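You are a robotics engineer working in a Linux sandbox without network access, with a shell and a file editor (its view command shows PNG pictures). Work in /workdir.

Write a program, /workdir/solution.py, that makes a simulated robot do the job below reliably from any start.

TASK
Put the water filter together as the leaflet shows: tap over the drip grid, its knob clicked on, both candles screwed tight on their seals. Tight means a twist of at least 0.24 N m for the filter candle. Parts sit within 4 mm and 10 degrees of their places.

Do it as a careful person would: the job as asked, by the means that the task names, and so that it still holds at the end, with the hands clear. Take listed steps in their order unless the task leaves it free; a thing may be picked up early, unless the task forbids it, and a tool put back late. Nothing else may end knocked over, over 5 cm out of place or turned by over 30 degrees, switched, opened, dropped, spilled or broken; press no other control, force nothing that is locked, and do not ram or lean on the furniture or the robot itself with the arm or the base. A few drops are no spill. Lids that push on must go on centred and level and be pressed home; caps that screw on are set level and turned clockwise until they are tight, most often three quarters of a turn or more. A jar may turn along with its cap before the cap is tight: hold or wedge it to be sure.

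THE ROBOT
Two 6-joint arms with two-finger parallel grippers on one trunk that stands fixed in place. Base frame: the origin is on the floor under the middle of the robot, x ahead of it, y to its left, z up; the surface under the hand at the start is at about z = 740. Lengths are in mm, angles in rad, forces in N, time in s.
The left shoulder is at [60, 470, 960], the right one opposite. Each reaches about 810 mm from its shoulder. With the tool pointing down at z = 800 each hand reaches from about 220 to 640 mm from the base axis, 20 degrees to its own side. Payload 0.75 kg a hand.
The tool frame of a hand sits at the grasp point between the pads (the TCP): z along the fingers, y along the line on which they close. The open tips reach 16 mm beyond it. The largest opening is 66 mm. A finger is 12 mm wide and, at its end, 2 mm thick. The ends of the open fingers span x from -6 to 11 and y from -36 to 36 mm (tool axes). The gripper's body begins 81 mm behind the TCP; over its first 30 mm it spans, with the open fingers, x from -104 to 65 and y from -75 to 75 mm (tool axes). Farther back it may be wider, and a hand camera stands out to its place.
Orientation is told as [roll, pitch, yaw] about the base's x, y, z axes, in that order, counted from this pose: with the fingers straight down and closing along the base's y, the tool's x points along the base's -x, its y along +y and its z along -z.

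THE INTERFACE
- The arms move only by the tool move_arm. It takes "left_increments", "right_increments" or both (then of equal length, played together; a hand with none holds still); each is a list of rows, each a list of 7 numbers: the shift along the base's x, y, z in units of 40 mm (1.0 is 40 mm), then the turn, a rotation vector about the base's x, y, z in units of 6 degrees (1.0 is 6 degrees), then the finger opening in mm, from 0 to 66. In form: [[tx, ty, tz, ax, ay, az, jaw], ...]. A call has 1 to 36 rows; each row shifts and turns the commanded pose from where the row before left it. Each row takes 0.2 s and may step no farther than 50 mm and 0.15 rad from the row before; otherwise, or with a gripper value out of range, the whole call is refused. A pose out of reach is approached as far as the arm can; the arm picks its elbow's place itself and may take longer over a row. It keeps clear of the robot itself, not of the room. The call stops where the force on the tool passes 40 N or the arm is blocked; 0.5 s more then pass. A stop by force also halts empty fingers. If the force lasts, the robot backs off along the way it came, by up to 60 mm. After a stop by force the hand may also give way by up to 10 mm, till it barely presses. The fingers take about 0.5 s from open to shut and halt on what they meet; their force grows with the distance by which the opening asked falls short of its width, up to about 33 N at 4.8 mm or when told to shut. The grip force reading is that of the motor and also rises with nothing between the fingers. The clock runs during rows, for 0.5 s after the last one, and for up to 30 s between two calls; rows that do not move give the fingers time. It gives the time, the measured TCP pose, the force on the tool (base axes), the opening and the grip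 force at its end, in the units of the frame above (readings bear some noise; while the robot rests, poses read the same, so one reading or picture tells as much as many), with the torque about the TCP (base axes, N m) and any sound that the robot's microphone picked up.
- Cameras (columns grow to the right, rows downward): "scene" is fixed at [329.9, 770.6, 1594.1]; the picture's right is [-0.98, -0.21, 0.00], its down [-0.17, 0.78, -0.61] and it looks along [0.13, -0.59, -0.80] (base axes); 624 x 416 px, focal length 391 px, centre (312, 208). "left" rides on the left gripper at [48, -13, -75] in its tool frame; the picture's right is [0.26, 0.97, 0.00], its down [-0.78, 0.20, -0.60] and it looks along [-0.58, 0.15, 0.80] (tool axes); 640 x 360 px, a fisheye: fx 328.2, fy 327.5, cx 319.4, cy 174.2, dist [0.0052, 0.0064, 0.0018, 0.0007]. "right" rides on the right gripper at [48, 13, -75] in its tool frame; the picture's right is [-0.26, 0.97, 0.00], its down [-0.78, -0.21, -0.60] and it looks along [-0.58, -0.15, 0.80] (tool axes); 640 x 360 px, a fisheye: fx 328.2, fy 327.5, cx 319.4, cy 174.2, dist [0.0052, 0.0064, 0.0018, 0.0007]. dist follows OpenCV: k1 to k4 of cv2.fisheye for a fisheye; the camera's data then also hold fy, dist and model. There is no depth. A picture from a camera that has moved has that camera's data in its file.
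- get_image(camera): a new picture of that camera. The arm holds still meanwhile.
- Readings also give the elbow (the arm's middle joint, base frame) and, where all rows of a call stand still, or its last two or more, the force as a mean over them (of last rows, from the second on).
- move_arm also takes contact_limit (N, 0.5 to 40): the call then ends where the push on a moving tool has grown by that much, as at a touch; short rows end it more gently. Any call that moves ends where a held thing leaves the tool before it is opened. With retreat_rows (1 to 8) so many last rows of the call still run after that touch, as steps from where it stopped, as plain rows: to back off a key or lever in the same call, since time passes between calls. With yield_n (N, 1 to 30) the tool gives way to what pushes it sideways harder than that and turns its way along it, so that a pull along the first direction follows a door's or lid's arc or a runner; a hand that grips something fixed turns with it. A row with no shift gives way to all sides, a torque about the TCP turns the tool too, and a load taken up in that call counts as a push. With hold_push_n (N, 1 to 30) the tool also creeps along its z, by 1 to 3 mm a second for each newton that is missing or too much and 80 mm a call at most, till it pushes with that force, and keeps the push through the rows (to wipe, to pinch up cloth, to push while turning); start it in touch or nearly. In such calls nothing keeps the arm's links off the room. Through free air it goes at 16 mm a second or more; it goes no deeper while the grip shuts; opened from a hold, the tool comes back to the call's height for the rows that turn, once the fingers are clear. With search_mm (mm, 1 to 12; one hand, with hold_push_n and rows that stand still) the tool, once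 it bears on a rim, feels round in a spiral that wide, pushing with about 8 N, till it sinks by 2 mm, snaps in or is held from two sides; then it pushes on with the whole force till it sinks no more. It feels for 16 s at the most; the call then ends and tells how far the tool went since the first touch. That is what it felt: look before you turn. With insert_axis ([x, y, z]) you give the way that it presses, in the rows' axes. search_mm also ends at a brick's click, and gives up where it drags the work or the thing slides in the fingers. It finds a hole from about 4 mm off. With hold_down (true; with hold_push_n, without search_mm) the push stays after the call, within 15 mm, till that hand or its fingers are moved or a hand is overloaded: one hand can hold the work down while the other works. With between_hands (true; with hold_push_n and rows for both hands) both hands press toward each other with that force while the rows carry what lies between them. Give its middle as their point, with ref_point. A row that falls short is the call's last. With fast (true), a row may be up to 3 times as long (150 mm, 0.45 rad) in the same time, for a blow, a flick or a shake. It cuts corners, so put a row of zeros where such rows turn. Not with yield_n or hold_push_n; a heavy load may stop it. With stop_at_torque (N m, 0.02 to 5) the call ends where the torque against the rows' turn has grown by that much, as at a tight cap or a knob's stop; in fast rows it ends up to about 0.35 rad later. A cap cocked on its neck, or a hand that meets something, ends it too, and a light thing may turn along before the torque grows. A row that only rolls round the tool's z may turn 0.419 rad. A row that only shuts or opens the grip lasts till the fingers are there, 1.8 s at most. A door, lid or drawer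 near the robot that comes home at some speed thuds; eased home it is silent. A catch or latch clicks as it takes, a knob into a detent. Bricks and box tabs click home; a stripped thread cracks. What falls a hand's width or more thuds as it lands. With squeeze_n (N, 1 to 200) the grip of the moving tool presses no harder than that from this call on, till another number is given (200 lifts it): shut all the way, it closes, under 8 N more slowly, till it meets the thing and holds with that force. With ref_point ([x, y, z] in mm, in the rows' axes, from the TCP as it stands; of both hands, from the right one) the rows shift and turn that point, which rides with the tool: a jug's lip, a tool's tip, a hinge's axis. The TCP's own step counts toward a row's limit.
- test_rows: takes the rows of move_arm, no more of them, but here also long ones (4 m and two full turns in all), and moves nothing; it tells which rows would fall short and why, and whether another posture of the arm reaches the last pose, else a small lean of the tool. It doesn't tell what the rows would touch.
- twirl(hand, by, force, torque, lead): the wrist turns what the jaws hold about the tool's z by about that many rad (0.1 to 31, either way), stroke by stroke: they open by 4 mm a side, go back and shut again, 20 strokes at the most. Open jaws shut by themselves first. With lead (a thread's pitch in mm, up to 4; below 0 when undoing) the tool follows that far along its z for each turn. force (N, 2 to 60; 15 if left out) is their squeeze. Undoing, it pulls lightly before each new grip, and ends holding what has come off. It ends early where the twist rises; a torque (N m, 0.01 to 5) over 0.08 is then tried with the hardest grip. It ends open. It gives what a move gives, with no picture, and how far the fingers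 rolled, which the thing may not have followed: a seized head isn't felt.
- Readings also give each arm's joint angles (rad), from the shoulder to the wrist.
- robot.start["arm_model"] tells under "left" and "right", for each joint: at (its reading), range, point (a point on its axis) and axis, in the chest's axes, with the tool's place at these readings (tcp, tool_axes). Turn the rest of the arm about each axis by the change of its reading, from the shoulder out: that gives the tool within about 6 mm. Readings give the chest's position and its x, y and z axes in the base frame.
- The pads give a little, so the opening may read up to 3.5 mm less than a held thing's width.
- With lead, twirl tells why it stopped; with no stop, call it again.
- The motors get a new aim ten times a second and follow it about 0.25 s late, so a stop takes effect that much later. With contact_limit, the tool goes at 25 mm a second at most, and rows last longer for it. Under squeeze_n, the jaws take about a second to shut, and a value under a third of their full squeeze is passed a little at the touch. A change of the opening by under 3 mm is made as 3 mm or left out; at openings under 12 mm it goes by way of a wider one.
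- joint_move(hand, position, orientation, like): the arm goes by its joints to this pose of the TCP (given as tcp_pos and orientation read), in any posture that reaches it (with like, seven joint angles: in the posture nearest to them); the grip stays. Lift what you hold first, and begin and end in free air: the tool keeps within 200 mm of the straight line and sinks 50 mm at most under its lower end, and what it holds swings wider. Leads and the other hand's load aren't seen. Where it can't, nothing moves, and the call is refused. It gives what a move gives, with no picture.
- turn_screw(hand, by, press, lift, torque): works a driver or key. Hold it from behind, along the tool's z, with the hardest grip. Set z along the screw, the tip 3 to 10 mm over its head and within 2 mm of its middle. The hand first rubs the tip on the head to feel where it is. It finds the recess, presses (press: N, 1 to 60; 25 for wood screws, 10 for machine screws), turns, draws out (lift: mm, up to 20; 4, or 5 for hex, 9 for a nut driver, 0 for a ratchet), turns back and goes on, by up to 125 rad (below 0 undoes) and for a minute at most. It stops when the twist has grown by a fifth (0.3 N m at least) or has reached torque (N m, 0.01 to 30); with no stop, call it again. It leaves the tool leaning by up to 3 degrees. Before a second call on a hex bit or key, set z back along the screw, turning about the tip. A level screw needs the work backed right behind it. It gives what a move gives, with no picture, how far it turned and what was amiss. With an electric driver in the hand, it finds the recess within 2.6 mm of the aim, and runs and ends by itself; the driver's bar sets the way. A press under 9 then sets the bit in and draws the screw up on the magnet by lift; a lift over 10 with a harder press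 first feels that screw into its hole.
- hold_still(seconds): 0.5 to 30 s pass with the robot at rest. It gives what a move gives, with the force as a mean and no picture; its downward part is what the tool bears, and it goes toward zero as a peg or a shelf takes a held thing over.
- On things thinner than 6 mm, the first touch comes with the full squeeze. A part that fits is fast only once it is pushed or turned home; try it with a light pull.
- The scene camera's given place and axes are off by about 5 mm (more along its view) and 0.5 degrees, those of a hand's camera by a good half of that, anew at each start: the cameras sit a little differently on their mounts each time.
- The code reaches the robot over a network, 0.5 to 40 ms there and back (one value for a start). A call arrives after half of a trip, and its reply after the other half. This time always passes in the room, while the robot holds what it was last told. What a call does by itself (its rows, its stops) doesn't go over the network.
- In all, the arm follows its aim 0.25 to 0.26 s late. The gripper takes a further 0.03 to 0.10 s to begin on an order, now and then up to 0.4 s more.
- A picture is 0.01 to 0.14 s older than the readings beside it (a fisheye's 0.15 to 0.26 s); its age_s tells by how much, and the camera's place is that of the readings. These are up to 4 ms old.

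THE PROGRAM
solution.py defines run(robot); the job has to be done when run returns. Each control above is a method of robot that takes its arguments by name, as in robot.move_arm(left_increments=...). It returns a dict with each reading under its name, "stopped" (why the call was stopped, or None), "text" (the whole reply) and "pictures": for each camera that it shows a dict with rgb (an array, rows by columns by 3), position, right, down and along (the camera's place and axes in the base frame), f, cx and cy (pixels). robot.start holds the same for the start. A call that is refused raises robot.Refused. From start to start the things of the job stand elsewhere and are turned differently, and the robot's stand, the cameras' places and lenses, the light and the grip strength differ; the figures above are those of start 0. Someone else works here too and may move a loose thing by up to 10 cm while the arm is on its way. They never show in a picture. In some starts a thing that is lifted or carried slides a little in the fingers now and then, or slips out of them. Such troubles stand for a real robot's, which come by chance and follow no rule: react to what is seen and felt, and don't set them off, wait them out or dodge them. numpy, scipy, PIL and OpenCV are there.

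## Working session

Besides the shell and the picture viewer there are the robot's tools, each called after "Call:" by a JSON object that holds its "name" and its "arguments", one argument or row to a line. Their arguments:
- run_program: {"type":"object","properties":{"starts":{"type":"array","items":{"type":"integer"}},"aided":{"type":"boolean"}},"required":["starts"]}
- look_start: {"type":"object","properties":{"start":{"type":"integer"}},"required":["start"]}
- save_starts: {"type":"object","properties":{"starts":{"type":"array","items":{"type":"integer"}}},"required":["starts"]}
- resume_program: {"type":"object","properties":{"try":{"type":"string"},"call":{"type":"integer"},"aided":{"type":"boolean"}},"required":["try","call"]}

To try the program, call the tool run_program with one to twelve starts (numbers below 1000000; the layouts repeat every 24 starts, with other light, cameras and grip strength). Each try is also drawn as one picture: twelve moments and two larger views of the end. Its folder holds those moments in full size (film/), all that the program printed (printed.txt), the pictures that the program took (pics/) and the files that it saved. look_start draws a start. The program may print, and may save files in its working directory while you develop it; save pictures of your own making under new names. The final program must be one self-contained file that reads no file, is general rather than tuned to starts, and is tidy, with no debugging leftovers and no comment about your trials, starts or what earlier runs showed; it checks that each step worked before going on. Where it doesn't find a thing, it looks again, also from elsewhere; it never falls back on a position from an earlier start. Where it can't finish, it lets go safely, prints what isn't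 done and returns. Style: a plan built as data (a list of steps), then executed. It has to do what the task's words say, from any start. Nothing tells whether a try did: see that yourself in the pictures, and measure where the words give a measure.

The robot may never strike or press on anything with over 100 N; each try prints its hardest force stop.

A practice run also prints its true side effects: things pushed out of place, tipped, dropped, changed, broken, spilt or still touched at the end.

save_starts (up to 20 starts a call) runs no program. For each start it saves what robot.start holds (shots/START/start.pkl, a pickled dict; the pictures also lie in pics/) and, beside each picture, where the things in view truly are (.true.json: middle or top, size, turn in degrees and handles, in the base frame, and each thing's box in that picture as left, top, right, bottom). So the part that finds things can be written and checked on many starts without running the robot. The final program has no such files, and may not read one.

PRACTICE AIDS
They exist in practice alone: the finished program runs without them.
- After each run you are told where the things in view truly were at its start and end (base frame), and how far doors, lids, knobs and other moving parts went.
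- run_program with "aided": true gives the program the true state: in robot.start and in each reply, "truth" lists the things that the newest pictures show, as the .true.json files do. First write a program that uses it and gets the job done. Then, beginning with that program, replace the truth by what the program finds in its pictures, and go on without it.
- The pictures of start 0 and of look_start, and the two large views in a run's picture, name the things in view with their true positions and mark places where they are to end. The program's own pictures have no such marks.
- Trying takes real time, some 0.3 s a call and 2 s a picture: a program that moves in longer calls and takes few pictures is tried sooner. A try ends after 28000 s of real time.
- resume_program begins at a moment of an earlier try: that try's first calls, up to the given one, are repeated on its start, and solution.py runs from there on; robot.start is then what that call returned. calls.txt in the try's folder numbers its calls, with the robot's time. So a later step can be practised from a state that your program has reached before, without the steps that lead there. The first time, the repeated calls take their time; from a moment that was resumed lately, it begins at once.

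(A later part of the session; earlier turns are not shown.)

```bash
cd /workdir && cat src/h_moves.py src/i_skills.py
```

```text
# ---------------------------------------------------------------- moving the hands

class Mover:
    """Moves the tools to true poses."""

    def __init__(self, robot):
        self.robot = robot
        self.arms = {hand: Arm(robot, hand) for hand in SIDES}
        self.world = World(robot, self.arms)
        self.space = Space(self.world)

    def rest_pose(self, hand):
        return Pose([330, 470 * SIDES[hand], 1010], tool_axes(0.0))

    def follow(self, hand, path, **options):
        stopped = self.arms[hand].follow(path, **options)["stopped"]
        if stopped:
            raise Trouble(f"the {hand} hand was stopped ({stopped})")

    def travel(self, hand, goal):
        step = 28 if self.world.held_by(hand) else 42
        path = [q for leg in self.space.route(hand, goal) for q in paced(hand, leg, step)]
        if path:
            self.follow(hand, path, learn=0.7)

    def slide(self, hand, goal, step=15.0, learn=0.7, **options):
        path = [self.world.readings_for(hand, tool) for tool in line(self.world.pose(hand), goal)]
        self.follow(hand, paced(hand, [self.arms[hand].q] + path[1:], step), learn=learn, **options)

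    def settle(self, hand, goal, tolerance=0.7, point=(0, 0, 10), tries=4):
        """Corrects the tool's pose until a point of it (tool frame) is that near its place."""
        for _ in range(tries):
            tool = self.world.pose(hand)
            miss = goal.out(point) - tool.out(point)
            if np.linalg.norm(miss * [1, 1, 0.5]) < tolerance and np.linalg.norm(tool.to(goal)[3:]) < 0.012:
                return
            self.slide(hand, goal)

    def rests(self, hand):
        return np.linalg.norm(self.world.pose(hand).p - self.rest_pose(hand).p) < 40

    def rest(self, hand):
        if not self.rests(hand):
            self.travel(hand, self.rest_pose(hand))
            self.arms[hand].reset(self.world.readings_for(hand, self.rest_pose(hand)))

    def use(self, hand):
        """Gets the other hand out of this one's way."""
        self.rest(other_than(hand))

    def bear(self, hand, weight):
        part = self.world.held_by(hand)
        lever = self.world.pose(part).p - self.world.pose(hand).p if part else np.zeros(3)
        self.arms[hand].load = weight * np.r_[UP, np.cross(lever, UP)]


# ---------------------------------------------------------------- keeping the parts in sight

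PARTS = ["stand", *SEATS]
OUTLOOKS = {"left": [(340, 250), (590, 400), (330, 560)], "right": [(340, -20), (570, -170), (330, -360)]}
ON_TABLE = (SEARCH_X > 225) & (SEARCH_X < 800) & (SEARCH_Y > -600) & (SEARCH_Y < 900)


class Scout(Mover):
    """Finds the parts, and finds them again when they are not where they were."""

    def __init__(self, robot):
        super().__init__(robot)
        self.room = Room(self.world, self.space)
        self.doubted = set()

    def look(self, camera, view=None):
        """Corrects the belief by a new picture, and notes the parts that it fails to show."""
        seen = self.world.fit(view or self.world.take(camera))
        for part, sighting in seen.items():
            if sighting.samples > 20 and sighting.match < 0.2:
                self.doubted.add(part)
            elif sighting.samples > 10 and sighting.match > 0.45:
                self.doubted.discard(part)
        return seen

    def chart(self, camera, view=None):
        view = view or self.world.take(camera)
        self.look(camera, view)
        return Chart(view)

    def go_and_see(self, hand, point, distance=400.0, heading=None):
        """Turns a hand's camera on a point; tells whether that could be done."""
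        tool = self.space.outlook(hand, np.array([*point, TABLE][:3], float), distance, heading)
        if tool is not None:
            self.use(hand)
            self.arms[hand].jaw = 66.0
            self.travel(hand, tool)
        return tool is not None

    def adopt(self, charts, parts):
        """Searches the pictures for these parts and notes those that are found; tells which are not."""
        world, missing = self.world, list(parts)
        known = [(kind_of(p), world.pose(p)) for p in world.parts if p not in parts]
        for find in search(charts, [kind_of(p) for p in parts], known, ON_TABLE):
            part = next(p for p in missing if kind_of(p) == find.kind)
            missing.remove(part)
            self.doubted.discard(part)
            if part not in world.parts or np.linalg.norm(world.pose(part).to(find.pose) * [1, 1, 0, 0, 0, 100]) > 8:
                world.put_on_table(part, find.pose.p, find.pose.yaw, 4)
        world.forget(missing)
        return missing

    def survey(self):
        """Looks over the table with all three cameras, measures how they sit, and finds every part."""
        for hand, arm in self.arms.items():
            arm.reset(joints_for(hand, self.rest_pose(hand)))
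        self.adopt([self.chart("scene")], ["stand", "dish", "lid"])
        charts = []
        for hand, points in OUTLOOKS.items():
            measured = False
            for point in points:
                if self.go_and_see(hand, point):
                    view = self.world.take(hand)
                    measured = measured or self.world.measure_mount(hand, view)
                    charts.append(self.chart(hand, view))
        charts.append(self.chart("scene"))
        self.room.table = table_from([chart.table_votes() for chart in charts])
        self.seek(self.adopt(charts, PARTS), charts)

    def seek(self, parts, charts=()):
        """Looks for lost parts: from where the cameras are, then near where they were, then all over the table."""
        last = [self.world.pose(p).p[:2] for p in parts if p in self.world.parts]
        nearer = lambda point: min(SIDES, key=lambda h: np.linalg.norm(shoulder_of(h)[:2] - point))
        stops = [(nearer(point), point - [40, 0], None) for point in last]
        stops += [(hand, point, heading) for heading in (None, 1.2, -1.2) for hand in SIDES for point in OUTLOOKS[hand]]
        self.world.forget(parts)
        charts = list(charts)
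        for hand, point, heading in stops if parts else ():
            if not self.world.held_by(hand) and self.go_and_see(hand, point, 360, heading):
                charts = charts[-5:] + [self.chart(hand), self.chart("scene")]
                parts = self.adopt(charts, parts)
                if not parts:
                    break
        if parts:
            raise Trouble(f"the {' and the '.join(parts)} cannot be found")


# ---------------------------------------------------------------- handling the parts

STAND_DRAG = 1.5
TUCKING_GAP = 23.0


def press(force):
    return np.r_[-force * UP, 0, 0, 0]


def pinched(kind, in_tool):
    """A part's pose in the tool once the pads have centred and squared it."""
    pinch = PINCHES[kind]
    point = in_tool.out([0, 0, pinch.height])
    point[1] -= np.sign(point[1]) * pinch.radius
    axis = in_tool.R[:, 2]
    square = turn(np.cross(axis, unit(axis * [1, 0, 1])))
    return Pose(square @ (in_tool.p - point) + point * [1, 0, 1], square @ in_tool.R)


class Handler(Scout):
    """Takes parts up and sets them down."""

    def unsettle(self):
        """Allows for the play in the stack after it was touched."""
        for base in ("stand", "tap tank", "dish", "candle tank"):
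            if base == "stand" or base in self.room.fitted:
                self.world.loosen_together(self.room.stack_on(base), spread(0.7, 0, 0, 0.01))

    def confirm(self, hand, part):
        """Looks whether a part is still where it was."""
        if part in self.room.fitted:
            return self.look(hand)
        self.world.loosen_together(self.room.stack_on(part), spread(3, 0, 0, 0.03))
        seen = self.look(hand).get(part, UNSEEN)
        if seen.samples > 10 and seen.match < 0.35:
            self.doubted.add(part)
            raise Trouble(f"the {part} is not where it was")

    def take_hold(self, part, grasp):
        world, hand, kind = self.world, grasp.hand, kind_of(part)
        arm, pinch = self.arms[hand], PINCHES[kind]
        over = HEIGHT[kind] - pinch.height + pinch.inset
        tool = lambda height: tool_on(kind, world.pose(part), grasp).up(height)
        arm.jaw = gap_for(kind)
        self.travel(hand, drawn_in(hand, tool(over + 25)))
        self.confirm(hand, part)
        self.slide(hand, tool(over + 5))
        self.settle(hand, tool(over + 5), 1.5, tries=2)
        self.slide(hand, tool(0), step=7)
        self.settle(hand, tool(0), 1.3, tries=3)
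        arm.grip(0, squeeze_n=pinch.squeeze)
        if not self.grips(hand, part):
            raise Trouble(f"the {hand} hand has missed the {part}")

    def grips(self, hand, part):
        width = self.arms[hand].width
        return width > 1.2 and abs(width - PINCHES[kind_of(part)].width) < 4.5

    def pick(self, part, grasp):
        world, hand, kind = self.world, grasp.hand, kind_of(part)
        self.take_hold(part, grasp)
        if world.pose(part).p[2] < TABLE + 3:
            self.room.came_from[part] = world.pose(part).p
        world.hold(part, hand, pinched(kind, world.pose(hand).inv() @ world.pose(part)))
        self.bear(hand, PINCHES[kind].weight)
        self.slide(hand, drawn_in(hand, world.pose(hand).up(22)), step=8, learn=0.3)
        self.see_held(hand, 1.0)

    def see_held(self, hand, doubt):
        """Measures how a part lies in the fingers."""
        part, view = self.world.held_by(hand), self.world.take(hand)
        swing = 0.04 if PINCHES[kind_of(part)].radius else 0.012
        for scale in (doubt, 4.0) if self.grips(hand, part) else ():
            self.world.loosen(part, np.diag(np.square(scale * np.array([1.5, 0.3, 1.5, swing / 2, swing, swing]))))
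            if self.look(hand, view).get(part, UNSEEN).match > 0.28:
                return
        raise Trouble(f"the {part} does not sit well in the {hand} hand")

    def tool_for(self, part, pose):
        return pose @ self.world.value[part].inv()

    def let_go(self, hand):
        world, arm, part = self.world, self.arms[hand], self.world.held_by(hand)
        arm.load = np.zeros(6)
        arm.relax(loose_for(kind_of(part)) if part else min(66.0, arm.width + 10))
        if part:
            world.put(part, world.pose(part), spread(1.5, 2.5, 0.02, 0.02), on=hand)

    def back_off(self, hand, height=45.0):
        self.slide(hand, drawn_in(hand, self.world.pose(hand).up(height)), step=10, learn=0.3)

    def set_down(self, part, target):
        world, hand = self.world, self.world.holder[part]
        self.travel(hand, drawn_in(hand, self.tool_for(part, target).up(18)))
        self.slide(hand, self.tool_for(part, target), step=5, learn=0, wrench=press(1.5))
        standing = world.pose(part)
        self.let_go(hand)
        world.put_on_table(part, standing.p, standing.yaw, 3)
        self.back_off(hand)
        self.confirm(hand, part)

    def carry(self, part, move):
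        self.pick(part, move.grasp)
        self.set_down(part, move.target)

    def seat_of(self, part):
        return self.world.pose(SEATS[part].on).out(SEATS[part].at)

    def offer(self, part, facing):
        """Brings a held part to just above its seat."""
        world, hand, entry = self.world, self.world.holder[part], SEATS[part].entry
        above = lambda height: self.tool_for(part, Pose(self.seat_of(part), facing).up(entry + height))
        self.travel(hand, drawn_in(hand, above(20)))
        self.see_held(hand, 1.0)
        if SEATS[part].on == "stand" and "stand" in self.doubted:
            raise Trouble("the stand is not where it was")
        self.slide(hand, above(6), step=7)
        self.see_held(hand, 0.2)
        self.settle(hand, above(4), 0.7, world.value[part].p)

    def lower(self, part, facing):
        """Lets a held part down into its seat; a close fit goes down in small circles, so that it finds its way in."""
        world, hand, seat = self.world, self.world.holder[part], SEATS[part]
        goal = self.tool_for(part, Pose(self.seat_of(part), facing).up(seat.drop))
        if seat.stir:
            helix = [goal.moved(seat.stir * min(3, k + 1, 25 - k) / 3 * level(k * np.pi / 4))
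                     .up(np.interp(k, [0, 19], [seat.entry - seat.drop + 1, -2])) for k in range(26)]
            self.follow(hand, [world.readings_for(hand, tool) for tool in helix], wrench=press(seat.push))
        else:
            self.slide(hand, goal, step=4, learn=0, wrench=press(seat.push))
        self.unsettle()

    def tuck(self, part, hand):
        """Pushes a ring down its stud with the fingertips, for it may hang there."""
        tool = self.world.pose(hand)
        tips = lambda height: Pose(self.seat_of(part) + (HEIGHT[kind_of(part)] + height) * UP - tool.R @ [3.5, 0, 16], tool.R)
        self.slide(hand, tips(SEATS[part].entry + 4), step=8)
        self.arms[hand].grip(TUCKING_GAP)
        self.settle(hand, tips(SEATS[part].entry + 2), 1.2, tries=2)
        self.slide(hand, tips(0), step=4, learn=0, wrench=press(2))

    def push_down(self, hand, force):
        self.slide(hand, self.world.pose(hand), learn=0, wrench=press(force))

    def misfit(self, part):
        """How far a part is beside and above its seat."""
        d = self.world.pose(part).p - self.seat_of(part)
        return np.hypot(d[0], d[1]), d[2]

    def drag(self, grasp, spot):
        """Pulls the stand over the table by its lip, with the grid in its tray."""
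        world, hand = self.world, grasp.hand
        self.take_hold("stand", grasp)
        start, stand = world.pose(hand), world.pose("stand")
        way = np.r_[spot[:2] - stand.p[:2], 0]
        self.arms[hand].load = np.r_[STAND_DRAG * unit(way), 0, 0, 0]
        try:
            self.slide(hand, start.moved(way), step=14, learn=0)
        finally:
            self.let_go(hand)
            moved = world.pose(hand) @ start.inv() @ stand
            world.put_on_table("stand", moved.p, moved.yaw, 6)
            self.reckon_grid()
        self.back_off(hand)
        self.look(hand)

    def reckon_grid(self):
        if "grid" in self.room.fitted:
            self.world.put("grid", Pose(self.seat_of("grid")), spread(1, 0.3, 0.002, 0.01), on="stand")

    def steady(self, part, hand, side):
        """Pinches a fitted part's rim, as near the bearing side as there is room, and holds it down."""
        pose, space = self.world.pose(part), self.space
        options = [(cost + 4 * lean ** 2 + 2 * wrap(grasp.bearing - side) ** 2, grasp, tool)
                   for lean in LEANS if lean <= PINCHES[part].lean
                   for cost, grasp, tool in stances(hand, part, pose, lean, 0, 35)]
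        for _, grasp, tool in sorted(options, key=lambda o: o[0])[:60]:
            if (space.gap_to_other_arm(hand, [joints_for(hand, tool.up(h)) for h in (0, 40)]) > 0
                    and space.cramp(hand, part, tool, gap_for(part), None) < 3):
                self.take_hold(part, grasp)
                return self.push_down(hand, 9)
        raise Trouble(f"the {part} cannot be held down")
```

```bash
cd /workdir && cat src/j_job.py; cat dev/x3.py dev/r.py dev/harness.py dev/show.sh dev/mk.sh dev/ov.py dev/yaw.py
```

```text
# ---------------------------------------------------------------- the job

PITCH, STROKE = 3.0, 5.6
SCREWING_GRIP, SCREWING_PRESS = 68.0, 10.0
TIGHT = 0.36


class Job(Handler):
    """The steps of the plan. Each can be begun again after a trouble."""

    # ---- preparing the table

    def shift_first(self, parts):
        """Shifts one of these parts to a better place; tells whether there was one."""
        part, move = self.room.next_move(parts)
        if part:
            self.use(move.grasp.hand)
            self.carry(part, move)
        return bool(part)

    def make_room(self):
        for _ in range(24):
            if not self.shift_first(self.room.misplaced()):
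                break
        if any(self.room.in_lane(part) for part in self.room.loose()):
            raise Trouble("the way of the stand is not clear")

    def draw_stand(self):
        for _ in range(6):
            self.make_room()
            if np.linalg.norm(self.room.work_spot().p - self.world.pose("stand").p) < 12:
                self.room.drawn = True
                return
            grasp, spot = self.room.next_pull()
            self.use(grasp.hand)
            self.drag(grasp, spot)
        raise Trouble("the stand does not come to the work spot")

    # ---- fitting a part

    def fetch(self, part):
        """Takes a part up in a way that serves for its seat; tells the way that it is to face there."""
        for _ in range(4):
            move = self.room.way_to_seat(part, self.world.pose(part))
            if move.cost < HANDY + 2 or not self.shift_first([part]) and move.grasp:
                self.use(move.grasp.hand)
                self.pick(part, move.grasp)
                return move.target.R
        raise Trouble(f"the {part} cannot be brought within reach")

    def insert(self, part):
        """Fetches a part and lowers it into its seat; tells the hand that still holds it."""
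        facing = self.fetch(part)
        hand, seat = self.world.holder[part], SEATS[part]
        for _ in range(3):
            self.offer(part, facing)
            self.lower(part, facing)
            if self.misfit(part)[1] < seat.drop + 5:
                return hand
            self.back_off(hand, 15)
        raise Trouble(f"the {part} does not go in")

    def leave(self, part):
        """Lets a part go in its seat, and draws the hand back."""
        world, hand, seat = self.world, self.world.holder[part], SEATS[part]
        self.let_go(hand)
        pose = world.pose(part)
        place = Pose([*pose.p[:2], self.seat_of(part)[2] + seat.rest], about_z(pose.yaw))
        world.put(part, place, spread(1.5, 2.5, 0.02, 0.02), on=seat.on)
        if kind_of(part) == "seal":
            self.tuck(part, hand)
        self.back_off(hand, 80 if kind_of(part) in ("seal", "cage") else 45)
        return hand

    def inspect(self, part, hand):
        """Looks at a part in its seat, and if it is not seen there, also higher up and cocked."""
        view, entry = self.world.take(hand), SEATS[part].entry
        seen = self.look(hand, view).get(part, UNSEEN)
        if seen.samples > 12 and seen.match < 0.35:
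            self.world.loosen(part, spread(3, entry / 3, min(0.15, 0.4 * entry / RADIUS[kind_of(part)]), 0.03))
            seen = self.look(hand, view).get(part, UNSEEN)
        return seen

    def fault(self, part, hand):
        """Looks how a part sits. Below 1 it is well in its seat."""
        world, seat, kind = self.world, SEATS[part], kind_of(part)
        seen = self.inspect(part, hand) if RADIUS[kind] < 50 else UNSEEN
        for distance in (260, 330):
            if seen.samples > 12 and seen.match > 0.35:
                break
            if self.go_and_see(hand, world.pose(part).out([0, 0, 0.7 * HEIGHT[kind]]), distance):
                seen = self.inspect(part, hand)
        if seen.match < 0.25:
            self.doubted.add(part)
            raise Trouble(f"the {part} is not to be seen in its seat")
        pose, (beside, above) = world.pose(part), self.misfit(part)
        askew = min(abs(wrap(pose.yaw - world.pose("stand").yaw - yaw)) for yaw in seat.yaws) if seat.yaws else 0
        return max(beside / 4.5, (above - seat.rest) / 3.5, pose.tilt * RADIUS[kind] / 1.6, askew / 0.09)

    def accept(self, part):
        """Notes a part as fitted, level in its seat."""
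        world, seat, pose = self.world, SEATS[part], self.world.pose(part)
        yaw = pose.yaw
        if seat.yaws:
            yaw += np.pi * (abs(wrap(yaw - world.pose("stand").yaw - seat.yaws[0])) > np.pi / 2)
        place = Pose([*pose.p[:2], self.seat_of(part)[2] + seat.rest], about_z(yaw))
        world.put(part, place, spread(0.6, 0 if seat.rest else 0.3, 0.001, 0.01), on=seat.on)
        self.room.fitted.append(part)

    def fit(self, part):
        for bearable in (1.0, 1.2, 1.5, 2.0):
            self.insert(part)
            if self.fault(part, self.leave(part)) < bearable:
                return self.accept(part)
        raise Trouble(f"the {part} does not sit well")

    def click_on(self, part):
        """Sets the knob on its stem and presses it until it clicks, while the other hand holds the tank down."""
        hand, tank = self.insert(part), SEATS[part].on
        arm, helper = self.arms[hand], other_than(hand)
        self.steady(tank, helper, self.world.pose(tank).yaw + np.pi)
        arm.heard = ""
        for force in (17, 23, 30):
            if not arm.heard:
                self.push_down(hand, force)
        if not arm.heard:
            raise Trouble(f"the {part} does not click")
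        self.unsettle()
        self.leave(part)
        self.accept(part)
        self.let_go(helper)
        self.back_off(helper)
        self.unsettle()
        self.look(hand)
        self.look(helper)

    # ---- screwing a candle down

    def wound_back(self, part, height=0.0):
        """The upright pose of the builder's tool round a candle, turned as far back as a stroke needs."""
        tool = Pose(self.world.pose(part).p, tool_axes(0.0)).up(SCREWING_GRIP + height)
        return tool @ Pose(R=about_z(SIDES[BUILDER] * joints_for(BUILDER, tool)[5] - STROKE / 2))

    def stroke(self, part):
        """Turns a gripped candle, in ever smaller steps as it nears its seal; tells whether it came tight."""
        arm, turned = self.arms[BUILDER], 0.0
        while turned < STROKE - 0.01:
            to_go = self.misfit(part)[1] * 2 * np.pi / PITCH
            step = min(STROKE - turned, max(0.08, 0.4 * (to_go - 1.2)) if to_go < 12 else STROKE)
            arm.roll(step)
            turned += step
            self.world.value[part] = self.world.value[part].up(-step * PITCH / (2 * np.pi))
            if not self.grips(BUILDER, part):
                raise Trouble(f"the {part} has slipped from the fingers")
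            if arm.torque[2] > TIGHT:
                return True
        return False

    def tighten(self, part):
        world, hand, arm = self.world, BUILDER, self.arms[BUILDER]
        self.use(hand)
        arm.jaw = 60.0
        self.travel(hand, self.wound_back(part, 30))
        self.look(hand)
        self.settle(hand, self.wound_back(part, 24), 1.2, tries=2)
        self.slide(hand, self.wound_back(part), step=6)
        for _ in range(6):
            self.settle(hand, self.wound_back(part), 1.3, tries=2)
            arm.grip(0, squeeze_n=200)
            self.push_down(hand, SCREWING_PRESS)
            tight = self.stroke(part)
            arm.relax(56)
            if tight:
                break
            arm.roll(-STROKE)
            self.unsettle()
            self.look(hand)
        self.back_off(hand, 50)
        self.unsettle()
        world.loosen_together(self.room.stack_on(SEATS[part].on), spread(0, 0, 0, 0.05))
        world.loosen(part, spread(0, 1.5, 0, 0))
        self.look(hand)
        if not tight or self.misfit(part)[1] > 3.5:
            raise Trouble(f"the {part} does not come tight on its seal")

    # ---- troubles

    def empty_hands(self):
        """Sets down what the hands hold, or notes that it is lost, and draws them back."""
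        for hand, arm in self.arms.items():
            part = self.world.held_by(hand)
            if part and not self.grips(hand, part):
                self.world.put_on_table(part, self.world.pose(part).p, self.world.pose(part).yaw, 10)
                self.doubted.add(part)
            if not self.world.held_by(hand) and not self.rests(hand):
                self.let_go(hand)
                self.back_off(hand, 70)
        for hand in SIDES:
            if part := self.world.held_by(hand):
                self.use(hand)
                self.bear(hand, PINCHES[kind_of(part)].weight)
                self.set_down(part, self.room.spare_place(part))

    def take_stock(self):
        """Looks over the table, and seeks the loose parts that are not where they were."""
        self.look("scene")
        movable = self.room.loose() + ["stand"] * ("tap tank" not in self.room.fitted)
        lost = [part for part in movable if part in self.doubted or part not in self.world.parts]
        self.seek(lost)
        if "stand" in lost:
            self.reckon_grid()

    def withdraw(self):
        for hand in SIDES:
            self.rest(hand)

    def carry_out(self, step):
        """Does a step, and begins it again after a trouble; tells the trouble that made it give up, if any."""
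        trouble = None
        for _ in range(TRIES):
            try:
                if trouble:
                    self.empty_hands()
                    self.withdraw()
                if self.room.table:
                    self.take_stock()
                return step.action(self, *step.parts)
            except (Trouble, self.robot.Refused) as error:
                trouble = error
                print(f"Trouble in '{step.text}': {error}")
        return trouble

    def stand_down(self):
        for action in (self.empty_hands, self.withdraw):
            try:
                action()
            except (Trouble, self.robot.Refused) as error:
                print(f"Trouble in standing down: {error}")


Step = namedtuple("Step", "text action parts", defaults=((),))
TRIES = 5
PLAN = [
    Step("find the parts", Job.survey),
    Step("lay the drip grid in the tray", Job.fit, ["grid"]),
    Step("draw the stand within reach of both hands", Job.draw_stand),
    Step("set the tap tank on the stand, its tap over the grid", Job.fit, ["tap tank"]),
    Step("click the knob on the tap", Job.click_on, ["knob"]),
    Step("set the stone cage in the tap tank", Job.fit, ["cage"]),
    Step("set the middle dish on the tap tank", Job.fit, ["dish"]),
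    Step("hang the cartridge in the dish", Job.fit, ["cartridge"]),
    Step("set the candle tank on the dish", Job.fit, ["candle tank"]),
    Step("put a seal on the first stud", Job.fit, ["seal 1"]),
    Step("put a seal on the second stud", Job.fit, ["seal 2"]),
    Step("set a candle on the first stud", Job.fit, ["candle 1"]),
    Step("screw the first candle tight", Job.tighten, ["candle 1"]),
    Step("set a candle on the second stud", Job.fit, ["candle 2"]),
    Step("screw the second candle tight", Job.tighten, ["candle 2"]),
    Step("put the lid on", Job.fit, ["lid"]),
    Step("take the hands away", Job.withdraw),
]


def run(robot):
    job = Job(robot)
    for k, step in enumerate(PLAN):
        if job.carry_out(step):
            job.stand_down()
            print("Not done: " + "; ".join(later.text for later in PLAN[k:]) + ".")
            return
    print("The water filter is put together.")
traced(Job,'pick','insert','lower','leave','drag','set_down','steady','tighten','empty_hands','seek','stand_down')
_fault=Job.fault
def fault(s,part,hand):
    f=_fault(s,part,hand); P=s.world.pose(part); log('FAULT',part,'%.2f'%f,np.round(s.misfit(part),1),'tilt %.3f'%P.tilt,'yaw %.1f'%np.degrees(wrap(P.yaw-s.world.pose('stand').yaw))); tr_dump(kind_of(part),kind_of(SEATS[part].on)); return f
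Job.fault=fault
_lower=Job.lower
def lower(s,part,facing):
    log('offered',np.round(s.misfit(part),1)); _lower(s,part,facing); log('lowered',np.round(s.misfit(part),1))
Job.lower=lower
_roll=Arm.roll
def roll(s,a):
    r=_roll(s,a); log('  roll %.2f q6 %.3f lag %.0f T'%(a,s.q[5],1000*(joints_for(s.hand,s.aim)[5]-s.q[5])),s.torque,s.reading.p,s.width,r['stopped'] or ''); return r
Arm.roll=roll
_print=print
def print(*a): log('PRINT',*a); _print(*a)
def go(s,first=0,last=99):
    try:
        for k,step in list(enumerate(PLAN))[first:last]:
            log('STEP',k,step.text,'clock',Rec.last['clock'] if Rec.n and hasattr(Rec,'last') and 'clock' in Rec.last else '')
            if s.carry_out(step): s.stand_down(); print('Not done from',step.text); break
            save_state(s,f'before step {k+1}')
            if k==0: log('table',s.room.table)
        s.world.take('scene'); tr_dump(*SHAPES)
    except Exception: log(traceback.format_exc()); _print('CRASH')
def run(robot):
    go(Job(Rec(robot)))


# ======== dev harness
import pickle, time, os, traceback
exec(open('/workdir/dev/util.py').read())
LOG=open('dev.txt','w'); T0=time.time(); LOG.write(time.ctime()+' cpus %d\n'%os.cpu_count())
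def log(*a):
    LOG.write(f'{time.time()-T0:4.0f} #{Rec.n} '+' '.join(str(x) for x in a)+'\n'); LOG.flush()
class Rec:
    n=0; truth=None
    def __init__(s,r): s.r=r; s.start=r.start; s.Refused=r.Refused; s.calls=[]; Rec.truth=r.start.get('truth')
    def __getattr__(s,name):
        def f(**k):
            o=getattr(s.r,name)(**k); Rec.n+=1; Rec.last=o
            if name=='get_image': Rec.truth=o.get('truth'); Rec.pic=o['pictures'][k['camera']]
            s.calls.append((name,k,{a:b for a,b in o.items() if a not in('pictures','truth')}))
            extra=[l for l in o.get('text','').split('\n') if not l.startswith(('stops so far','left_','right_','clock','chest','left joints','right joints')) and l.strip()] if name!='get_image' else []
            if extra: log('   TEXT',name,' | '.join(extra)[:400])
            return o
        return f
NF=[0]
_fit=World.fit
def fit(self,view,parts=None):
    NF[0]+=1; before={p:self.pose(p) for p in self.parts}; c0=self.frame(view.camera)[0]; v0=dict(self.value)
    snap=dict(value=dict(self.value),index=dict(self.index),cov=self.cov.astype(np.float64),holder=dict(self.holder),arms={h:(a.q,a.sense,a.width) for h,a in self.arms.items()},pic=Rec.pic,camera=view.camera,parts=parts,truth=Rec.truth)
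    enc=lambda v:('P',v.p,v.R) if isinstance(v,Pose) else v
    snap['value']={k:enc(v) for k,v in snap['value'].items()}
    os.makedirs('snap',exist_ok=True); pickle.dump(snap,open(f'snap/{NF[0]}.pkl','wb'))
    seen=_fit(self,view,parts); d=c0.to(view.pose); tr=truth_things(Rec.truth or []); out=[]
    for p,x in seen.items():
        P=self.pose(p); e=''; c=[t for k,t in tr if k==kind_of(p)]
        if c:
            t=min(c,key=lambda t:np.linalg.norm(t.p-P.p)); h=HEIGHT[kind_of(p)]/2; ee=P.out([0,0,h])-t.out([0,0,h]); e=' e%.1f,%.1f,%.1f'%tuple(ee)
            if t.true_tilt or P.tilt>0.015: e+=' t%.1f/%d'%(np.degrees(P.tilt),t.true_tilt)
        mv=np.linalg.norm(v0[p].p-self.value[p].p)
        if self.holder[p] or mv>0.4 or (x.match<0.4 and x.samples>15) or P.p[2]>745 or p=='stand': out.append(f"{p}{'*' if self.holder[p] else ''}:{x.samples:.0f}/{x.match:.2f} m{mv:.1f}{e}")
    log(f'  look{NF[0]}',view.camera[0],np.round(d[:3],1),np.round(d[3:]*1e3),'; '.join(out))
    return seen
World.fit=fit
_follow=Arm.follow
def follow(self,path,**k):
    r=_follow(self,path,**k); a=chain(self.hand,path[-1]).tool; d=a.to(chain(self.hand,self.q).tool)
    log('  mv',self.hand[0],len(path),np.round(a.p).astype(int),'err',np.round(d[:3],1),np.round((self.q-path[-1])*1e3).astype(int),'F',np.round(self.force).astype(int),'w',self.width,'push' if k.get('wrench') is not None else '',r['stopped'] or '')
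    return r
Arm.follow=follow
def traced(cls,*names):
    for n in names:
        def w(f,n=n):
            def g(self,*a,**k):
                log(n.upper(),*[(np.round(x.p).astype(int) if isinstance(x,Pose) else x) for x in a]); return f(self,*a,**k)
            return g
        if hasattr(cls,n): setattr(cls,n,w(getattr(cls,n)))
def seed_truth(W,truth):
    T={}
    for k,p in truth_things(truth):
        n=k if k not in('seal','candle') else k+(' 2' if k+' 1' in T else ' 1'); T[n]=p; W.put_on_table(n,p.p[:2],p.yaw,1.0)
def enc(v):
    if isinstance(v,Pose): return {'__P':(v.p,v.R)}
    if isinstance(v,dict): return {k:enc(x) for k,x in v.items()}
    if isinstance(v,list): return [enc(x) for x in v]
    return v
def dec(v):
    if isinstance(v,dict): return Pose(*v['__P']) if '__P' in v else {k:dec(x) for k,x in v.items()}
    if isinstance(v,list): return [dec(x) for x in v]
    return v
SKIP=('robot','arms','world','space','room')
def save_state(s,tag=''):
    os.makedirs('state',exist_ok=True); f=lambda o:enc({k:v for k,v in o.__dict__.items() if k not in SKIP})
    pickle.dump(dict(job=f(s),world=f(s.world),arms={h:f(a) for h,a in s.arms.items()},nf=NF[0],room={k:(tuple(v) if k=='table' else v) for k,v in f(s.room).items()}),open(f'state/{Rec.n}.pkl','wb')); log('=== STATE',Rec.n,tag)
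def load_state(cls,r,run,call):
    d=pickle.load(open(f'/workdir/runs/{run}/state/{call}.pkl','rb')); s=cls.__new__(cls); s.__dict__.update(dec(d['job'])); s.robot=r; s.arms={}
    for h,a in d['arms'].items(): A=Arm.__new__(Arm); A.__dict__.update(dec(a)); A.robot=r; s.arms[h]=A
    W=World.__new__(World); W.__dict__.update(dec(d['world'])); W.robot=r; W.arms=s.arms; s.world=W; s.space=Space(W); s.room=Room(W,s.space); s.room.__dict__.update(dec(d['room'])); s.room.table=Table(*s.room.table); Rec.n=call; NF[0]=d['nf']
    return s
def tr_dump(*kinds):
    for t in Rec.truth or []:
        if NAMES.get(t['name']) in kinds: log('   TRUE',t['name'],t['centre'],t['yaw'],t['tilt'],t['foot_top_z'])

_search=search
def search(charts,wanted,known,allowed):
    t=time.time(); F=_search(charts,wanted,known,allowed); log('SEARCH',len(charts),f'{time.time()-t:.0f}s',wanted if len(wanted)<5 else '','; '.join(f'{f.kind} {f.score:.2f} {f.pose.p[:2].round()} {f.pose.yaw:.2f}' for f in F)); return F
#!/bin/bash
# show.sh [run] [regex to drop]
d=$(ls -d /workdir/runs/${1:-*}* | tail -1); echo $d
sed 's/np.float64//g; s/\(\.[0-9][0-9]\)[0-9][0-9][0-9]*/\1/g' $d/dev.txt | grep -v '^ \[' | grep -v 'TEXT [a-z_]* stops so far: [0-9]*, the hardest at [0-9]* N$' | grep -Ev "${2:-zzzz}" | cut -c1-${3:-230}
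#!/bin/bash
cd /workdir; cat src/[a-z]_*.py > solution.py; [ -n "$1" ] && cat dev/harness.py "$@" >> solution.py; python3 -m py_compile solution.py && wc -l solution.py
# ov.py run n [n...]: overlay of the belief after fitting on snapshot n
exec(open('/workdir/dev/common.py').read())
class A: pass
def world_of(run,n):
    d=pickle.load(open(f'/workdir/runs/{run}/snap/{n}.pkl','rb')); W=World.__new__(World)
    W.value={k:(Pose(v[1],v[2]) if isinstance(v,tuple) else v) for k,v in d['value'].items()}; W.index=d['index']; W.cov=d['cov']; W.holder=d['holder']; W.arms={}
    for h,(q,s,w) in d['arms'].items(): a=A(); a.q,a.sense,a.width,a.hand,a.travelled=q,s,w,h,0; W.arms[h]=a
    v=View(d['pic']); v.camera=d['camera']; return W,v,d
if __name__=='__main__':
    ims=[]
    for n in sys.argv[2:]:
        raw=n.endswith('r'); n=n.rstrip('r')
        W,v,d=world_of(sys.argv[1],n); seen=W.fit(v)
        print(n,{p:(round(s.samples),round(s.match,2)) for p,s in seen.items()})
        im=overlay(v,[] if raw else [(SHAPES[kind_of(p)],W.pose(p)) for p in W.parts],s=1.5,gain=1.4); im=cv2.resize(im,(960,540)); cv2.putText(im,n,(5,20),0,0.7,(0,255,255),2); ims.append(im)
    if len(ims)%2 and len(ims)>1: ims.append(0*ims[0])
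    cv2.imwrite('/tmp/ov.png',ims[0] if len(ims)==1 else np.vstack([np.hstack(ims[i:i+2]) for i in range(0,len(ims),2)]))
__name__='x'; exec(open('/workdir/dev/ov.py').read())
for run in sys.argv[1].split(','):
  print(run); last=None
  for n in range(9,200):
    if not os.path.exists(f'/workdir/runs/{run}/snap/{n+1}.pkl'): break
    tr=truth_things(pickle.load(open(f'/workdir/runs/{run}/snap/{n}.pkl','rb'))['truth'] or []); W,v,d=world_of(run,n+1); out=[]
    for p in sys.argv[2].split(','):
        c=[t for k,t in tr if k==p]
        if p in W.parts and c:
            P,G=W.frame(p); e=wrap(P.yaw-c[0].yaw) if p!='candle tank' else wrap(2*(P.yaw-c[0].yaw))/2
            out.append(f"{p}{'*' if W.holder[p] else ''} {np.degrees(e):.1f}±{np.degrees(np.sqrt(G[5]@W.cov@G[5])):.1f}")
    print(' ',n,'; '.join(out),end='|')
  print()
```

```bash
cd /workdir && for s in 5 6 7 8 9; do echo "=== $s"; dev/show.sh 022_start$s | grep -E "STEP|FAULT|PRINT|TRUE (candle|knob|upper|lower)|heard|stopped" | cut -c1-170 | head -70; done 2>&1 | cut -c1-150 | head -230
```

```text
=== 5
   0 #0 STEP 0 find the parts clock 
 122 #18 STEP 1 lay the drip grid in the tray clock 
 216 #40 FAULT grid 0.18 [ 0.8 -1.2] tilt 0.001 yaw -157.5
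 216 #40 STEP 2 draw the stand within reach of both hands clock 
 549 #128 STEP 3 set the tap tank on the stand, its tap over the grid clock 
 664 #154 FAULT tap tank 0.22 [1.  0.3] tilt 0.002 yaw -0.9
 664 #154 STEP 4 click the knob on the tap clock 
 791 #183    TEXT move_arm heard: snap
 814 #189 STEP 5 set the stone cage in the tap tank clock 
 902 #208 FAULT cage 0.49 [ 1.  -0.4] tilt 0.027 yaw 170.7
 902 #208 STEP 6 set the middle dish on the tap tank clock 
1010 #231 FAULT dish 0.31 [ 1.4 -0.5] tilt 0.002 yaw 5.0
1010 #231 STEP 7 hang the cartridge in the dish clock 
1098 #255 FAULT cartridge 0.07 [ 0.3 -0.1] tilt 0.004 yaw 155.6
1098 #255 STEP 8 set the candle tank on the dish clock 
1203 #281 FAULT candle tank 0.18 [0.8 0.1] tilt 0.003 yaw -87.6
1203 #281    TRUE candle tank [380.0, -125.0, 983.0] -78.0 0 [935.0, 1031.0]
1203 #281 STEP 9 put a seal on the first stud clock 
1300 #305 FAULT seal 1 0.17 [ 0.8 -1.1] tilt 0.005 yaw -159.1
1300 #305    TRUE candle tank [379.0, -123.0, 983.0] -77.0 0 [935.0, 1031.0]
1300 #305 STEP 10 put a seal on the second stud clock 
1395 #329 FAULT seal 2 0.11 [ 0.1 -1. ] tilt 0.010 yaw -114.0
1395 #329    TRUE candle tank [379.0, -124.0, 983.0] -77.0 0 [935.0, 1031.0]
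1395 #329 STEP 11 set a candle on the first stud clock 
1479 #350 FAULT candle 1 0.25 [ 0.2 10.1] tilt 0.002 yaw -174.3
1479 #350    TRUE candle tank [380.0, -123.0, 983.0] -78.0 0 [935.0, 1031.0]
1479 #350 STEP 12 screw the first candle tight clock 
1703 #404 STEP 13 set a candle on the second stud clock 
1789 #426 FAULT candle 2 0.33 [ 0.7 10.4] tilt 0.002 yaw -160.5
1789 #426    TRUE candle tank [380.0, -125.0, 983.0] -80.0 0 [935.0, 1031.0]
1789 #426 STEP 14 screw the second candle tight clock 
2008 #482 STEP 15 put the lid on clock 
2081 #500 FAULT lid 0.42 [1.9 1.2] tilt 0.002 yaw 170.0
2081 #500    TRUE candle tank [380.0, -125.0, 983.0] -80.0 0 [935.0, 1031.0]
2081 #500 STEP 16 take the hands away clock 
2090 #504    TRUE candle tank [380.0, -125.0, 983.0] -80.0 0 [935.0, 1031.0]
=== 6
   0 #0 STEP 0 find the parts clock 
 118 #18 STEP 1 lay the drip grid in the tray clock 
 214 #41 FAULT grid 0.29 [ 1.3 -1.4] tilt 0.011 yaw -154.4
 214 #41 STEP 2 draw the stand within reach of both hands clock 
 665 #159 STEP 3 set the tap tank on the stand, its tap over the grid clock 
 769 #185 FAULT tap tank 0.22 [0.4 0.8] tilt 0.003 yaw -0.8
 769 #185 STEP 4 click the knob on the tap clock 
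 907 #213    TEXT move_arm heard: snap
 927 #219 STEP 5 set the stone cage in the tap tank clock 
1013 #239 FAULT cage 0.45 [ 1.3 -0.9] tilt 0.025 yaw 145.1
1013 #239 STEP 6 set the middle dish on the tap tank clock 
1133 #264 FAULT dish 0.47 [ 2.1 -0.9] tilt 0.004 yaw 9.6
1133 #264 STEP 7 hang the cartridge in the dish clock 
1216 #286 FAULT cartridge 0.18 [0.8 0.2] tilt 0.009 yaw 144.8
1216 #286 STEP 8 set the candle tank on the dish clock 
1325 #309 FAULT candle tank 0.32 [ 1.4 -0.1] tilt 0.006 yaw -85.7
1325 #309    TRUE candle tank [374.0, -135.0, 983.0] -81.0 0 [935.0, 1031.0]
1325 #309 STEP 9 put a seal on the first stud clock 
1444 #334 FAULT seal 1 0.14 [ 0.6 -0.6] tilt 0.008 yaw -169.4
1444 #334    TRUE candle tank [375.0, -134.0, 983.0] -79.0 0 [935.0, 1031.0]
1444 #334 STEP 10 put a seal on the second stud clock 
1565 #360 FAULT seal 2 0.06 [ 0.2 -0.5] tilt 0.006 yaw -109.4
1565 #360    TRUE candle tank [375.0, -134.0, 983.0] -80.0 0 [935.0, 1031.0]
1565 #360 STEP 11 set a candle on the first stud clock 
1654 #380 FAULT candle 1 0.23 [ 0.4 10. ] tilt 0.005 yaw -169.2
1654 #380    TRUE candle tank [375.0, -134.0, 983.0] -80.0 0 [935.0, 1031.0]
1654 #380 STEP 12 screw the first candle tight clock 
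1912 #433 STEP 13 set a candle on the second stud clock 
1989 #453 FAULT candle 2 0.16 [0.7 9.5] tilt 0.005 yaw -156.1
1989 #453    TRUE candle tank [376.0, -140.0, 983.0] -80.0 0 [935.0, 1031.0]
1989 #453 STEP 14 screw the second candle tight clock 
2250 #507 STEP 15 put the lid on clock 
2361 #526 FAULT lid 0.42 [0.9 1.5] tilt 0.003 yaw 173.9
2361 #526    TRUE candle tank [379.0, -144.0, 983.0] -85.0 0 [935.0, 1031.0]
2361 #526 STEP 16 take the hands away clock 
2371 #530    TRUE candle tank [379.0, -144.0, 983.0] -85.0 0 [935.0, 1031.0]
=== 7
   0 #0 STEP 0 find the parts clock 
 123 #18 STEP 1 lay the drip grid in the tray clock 
 223 #37 FAULT grid 0.19 [ 0.8 -0. ] tilt 0.004 yaw -177.1
 223 #37 STEP 2 draw the stand within reach of both hands clock 
 560 #128 STEP 3 set the tap tank on the stand, its tap over the grid clock 
 662 #153 FAULT tap tank 0.45 [0.2 1.6] tilt 0.003 yaw 1.6
 662 #153 STEP 4 click the knob on the tap clock 
 780 #180    TEXT move_arm heard: snap
 799 #186 STEP 5 set the stone cage in the tap tank clock 
 886 #209 FAULT cage 0.18 [ 0.8 -0.7] tilt 0.005 yaw -175.6
 886 #209 STEP 6 set the middle dish on the tap tank clock 
 974 #229 FAULT dish 2.32 [5.  3.3] tilt 0.041 yaw 33.7
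1064 #252 FAULT dish 0.62 [ 2.1 -0.1] tilt 0.011 yaw 33.9
1064 #252 STEP 7 hang the cartridge in the dish clock 
1081 #257 PRINT Trouble in 'hang the cartridge in the dish': the cartridge is not where it was
1173 #283 FAULT cartridge 0.19 [0.3 0.7] tilt 0.005 yaw 169.7
1173 #283 STEP 8 set the candle tank on the dish clock 
1272 #304 FAULT candle tank 0.31 [ 1.3 -0.6] tilt 0.006 yaw -87.8
1272 #304    TRUE candle tank [381.0, -128.0, 983.0] -93.0 0 [935.0, 1031.0]
1272 #304 STEP 9 put a seal on the first stud clock 
1398 #329 FAULT seal 1 0.15 [ 0.7 -0.6] tilt 0.007 yaw -56.4
1398 #329    TRUE candle tank [382.0, -126.0, 983.0] -93.0 0 [935.0, 1031.0]
1398 #329 STEP 10 put a seal on the second stud clock 
1496 #352 FAULT seal 2 0.22 [ 1.  -0.9] tilt 0.005 yaw -114.6
1496 #352    TRUE candle tank [382.0, -127.0, 983.0] -93.0 0 [935.0, 1031.0]
1496 #352 STEP 11 set a candle on the first stud clock 
1598 #378 FAULT candle 1 0.11 [0.5 9.5] tilt 0.004 yaw -159.8
1598 #378    TRUE candle tank [382.0, -128.0, 983.0] -93.0 0 [935.0, 1031.0]
1598 #378 STEP 12 screw the first candle tight clock 
1864 #439 STEP 13 set a candle on the second stud clock 
1942 #458 FAULT candle 2 0.28 [ 0.3 10.2] tilt 0.001 yaw -145.6
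1942 #458    TRUE candle tank [383.0, -127.0, 983.0] -95.0 0 [935.0, 1031.0]
1942 #458 STEP 14 screw the second candle tight clock 
2164 #516 STEP 15 put the lid on clock 
2262 #536 FAULT lid 0.31 [1.4 1.1] tilt 0.004 yaw -175.3
2262 #536    TRUE candle tank [385.0, -125.0, 983.0] -94.0 0 [935.0, 1031.0]
2262 #536 STEP 16 take the hands away clock 
2272 #540    TRUE candle tank [385.0, -125.0, 983.0] -94.0 0 [935.0, 1031.0]
=== 8
   0 #0 STEP 0 find the parts clock 
 119 #18 STEP 1 lay the drip grid in the tray clock 
 212 #40 FAULT grid 0.16 [ 0.7 -1.4] tilt 0.003 yaw -160.9
 212 #40 STEP 2 draw the stand within reach of both hands clock 
 339 #76 PRINT Trouble in 'draw the stand within reach of both hands': the candle 1 is not where it was
 603 #140 STEP 3 set the tap tank on the stand, its tap over the grid clock 
 662 #153 PRINT Trouble in 'set the tap tank on the stand, its tap over the grid': the stand is not where it was
 793 #182 FAULT tap tank 0.24 [0.4 0.5] tilt 0.004 yaw 0.1
 793 #182 STEP 4 click the knob on the tap clock 
 914 #207    TEXT move_arm heard: snap
 935 #213 STEP 5 set the stone cage in the tap tank clock 
1016 #232 FAULT cage 0.39 [0.3 0.1] tilt 0.021 yaw 167.4
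1016 #232 STEP 6 set the middle dish on the tap tank clock 
1123 #255 FAULT dish 0.40 [ 1.8 -0.8] tilt 0.002 yaw 16.7
1123 #255 STEP 7 hang the cartridge in the dish clock 
1214 #276 FAULT cartridge 0.10 [0.1 0.3] tilt 0.006 yaw 137.5
1214 #276 STEP 8 set the candle tank on the dish clock 
1257 #287    TEXT move_arm stops so far: 1, the hardest at 40 N | stopped in row 12 (right hand): the force on the tool passed its limit at 40 N (the 
1257 #287   mv r 27 [ 303 -100 1044] err [291.  -20.8 -80.7] [ -421   914 -1210    54   392  -113] F [-11  -7  -3] w 3.3  stopped in row 12 (right han
1257 #287 PRINT Trouble in 'set the candle tank on the dish': the right hand was stopped (stopped in row 12 (right hand): the force on the tool passed
1320 #303    TEXT move_arm stops so far: 2, the hardest at 40 N | stopped in row 11 (right hand): the force on the tool passed its limit at 40 N (the 
1320 #303   mv r 27 [ 304  -98 1046] err [ 301.3  -21.3 -124.5] [ -432   980 -1196    65   327  -161] F [-14  -8  -5] w 2.6  stopped in row 11 (right 
1320 #303 PRINT Trouble in 'set the candle tank on the dish': the right hand was stopped (stopped in row 11 (right hand): the force on the tool passed
1425 #328 FAULT candle tank 0.19 [0.5 0.5] tilt 0.002 yaw -86.2
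1425 #328    TRUE candle tank [382.0, -124.0, 983.0] -73.0 0 [935.0, 1031.0]
1425 #328 STEP 9 put a seal on the first stud clock 
1526 #352 FAULT seal 1 0.28 [ 1.3 -0. ] tilt 0.007 yaw -116.0
1526 #352    TRUE candle tank [381.0, -122.0, 983.0] -71.0 0 [935.0, 1031.0]
1526 #352 STEP 10 put a seal on the second stud clock 
1624 #376 FAULT seal 2 0.13 [ 0.6 -0.8] tilt 0.009 yaw -162.8
1624 #376    TRUE candle tank [381.0, -122.0, 983.0] -71.0 0 [935.0, 1031.0]
1624 #376 STEP 11 set a candle on the first stud clock 
1709 #395 FAULT candle 1 0.32 [ 0.4 10.3] tilt 0.003 yaw -163.0
1709 #395    TRUE candle tank [382.0, -121.0, 983.0] -72.0 0 [935.0, 1031.0]
1709 #395 STEP 12 screw the first candle tight clock 
2003 #454 STEP 13 set a candle on the second stud clock 
2086 #475 FAULT candle 2 0.18 [0.8 9.8] tilt 0.005 yaw -147.9
2086 #475    TRUE candle tank [381.0, -119.0, 983.0] -73.0 0 [935.0, 1031.0]
2086 #475 STEP 14 screw the second candle tight clock 
2373 #527 STEP 15 put the lid on clock 
2477 #545 FAULT lid 0.48 [2.2 1.4] tilt 0.003 yaw 167.6
2477 #545    TRUE candle tank [379.0, -119.0, 983.0] -72.0 0 [935.0, 1031.0]
2477 #545 STEP 16 take the hands away clock 
2491 #549    TRUE candle tank [379.0, -119.0, 983.0] -72.0 0 [935.0, 1031.0]
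=== 9
   0 #0 STEP 0 find the parts clock 
 135 #18 STEP 1 lay the drip grid in the tray clock 
 226 #40 FAULT grid 0.14 [ 0.6 -1.4] tilt 0.006 yaw -175.0
 226 #40 STEP 2 draw the stand within reach of both hands clock 
 248 #45 PRINT Trouble in 'draw the stand within reach of both hands': the lid is not where it was
 637 #136 STEP 3 set the tap tank on the stand, its tap over the grid clock 
 743 #159 FAULT tap tank 0.22 [1. 0.] tilt 0.003 yaw -0.5
 743 #159 STEP 4 click the knob on the tap clock 
 861 #186    TEXT move_arm heard: snap
 884 #192 STEP 5 set the stone cage in the tap tank clock 
 972 #213 FAULT cage 0.32 [0.6 0.1] tilt 0.018 yaw 140.2
 972 #213 STEP 6 set the middle dish on the tap tank clock 
1086 #238 FAULT dish 0.44 [ 2.  -1.5] tilt 0.003 yaw 18.7
1086 #238 STEP 7 hang the cartridge in the dish clock 
1173 #259 FAULT cartridge 0.15 [ 0.7 -0.2] tilt 0.006 yaw 169.5
1173 #259 STEP 8 set the candle tank on the dish clock 
1276 #280 FAULT candle tank 0.23 [1.1 0. ] tilt 0.004 yaw -87.5
1276 #280    TRUE candle tank [377.0, -128.0, 983.0] -77.0 0 [935.0, 1031.0]
1276 #280 STEP 9 put a seal on the first stud clock 
1384 #304 FAULT seal 1 0.15 [0.7 0.1] tilt 0.011 yaw -114.3
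1384 #304    TRUE candle tank [377.0, -126.0, 983.0] -77.0 0 [935.0, 1031.0]
1384 #304 STEP 10 put a seal on the second stud clock 
1444 #316    TEXT move_arm stopped in row 36 (right hand): the held thing left the tool; the commanded pose is now the measured one
1444 #316   mv r 38 [ 385 -164 1024] err [-1.1 -0.7 17.9] [  0   5 -68   1  72  -6] F [3 4 4] w 18.4  stopped in row 36 (right hand): the held thing l
1444 #316 PRINT Trouble in 'put a seal on the second stud': the right hand was stopped (stopped in row 36 (right hand): the held thing left the tool; 
1445 #317    TEXT move_arm stopped in row 1 (right hand): the held thing left the tool; the commanded pose is now the measured one
1776 #389 PRINT Trouble in 'put a seal on the second stud': the seal 2 cannot be found
2078 #457 PRINT Trouble in 'put a seal on the second stud': the seal 2 cannot be found
2394 #525 PRINT Trouble in 'put a seal on the second stud': the seal 2 cannot be found
2723 #593 PRINT Trouble in 'put a seal on the second stud': the seal 2 cannot be found
2740 #597 PRINT Not done from put a seal on the second stud
2742 #598    TRUE candle tank [377.0, -126.0, 983.0] -77.0 0 [935.0, 1031.0]
```

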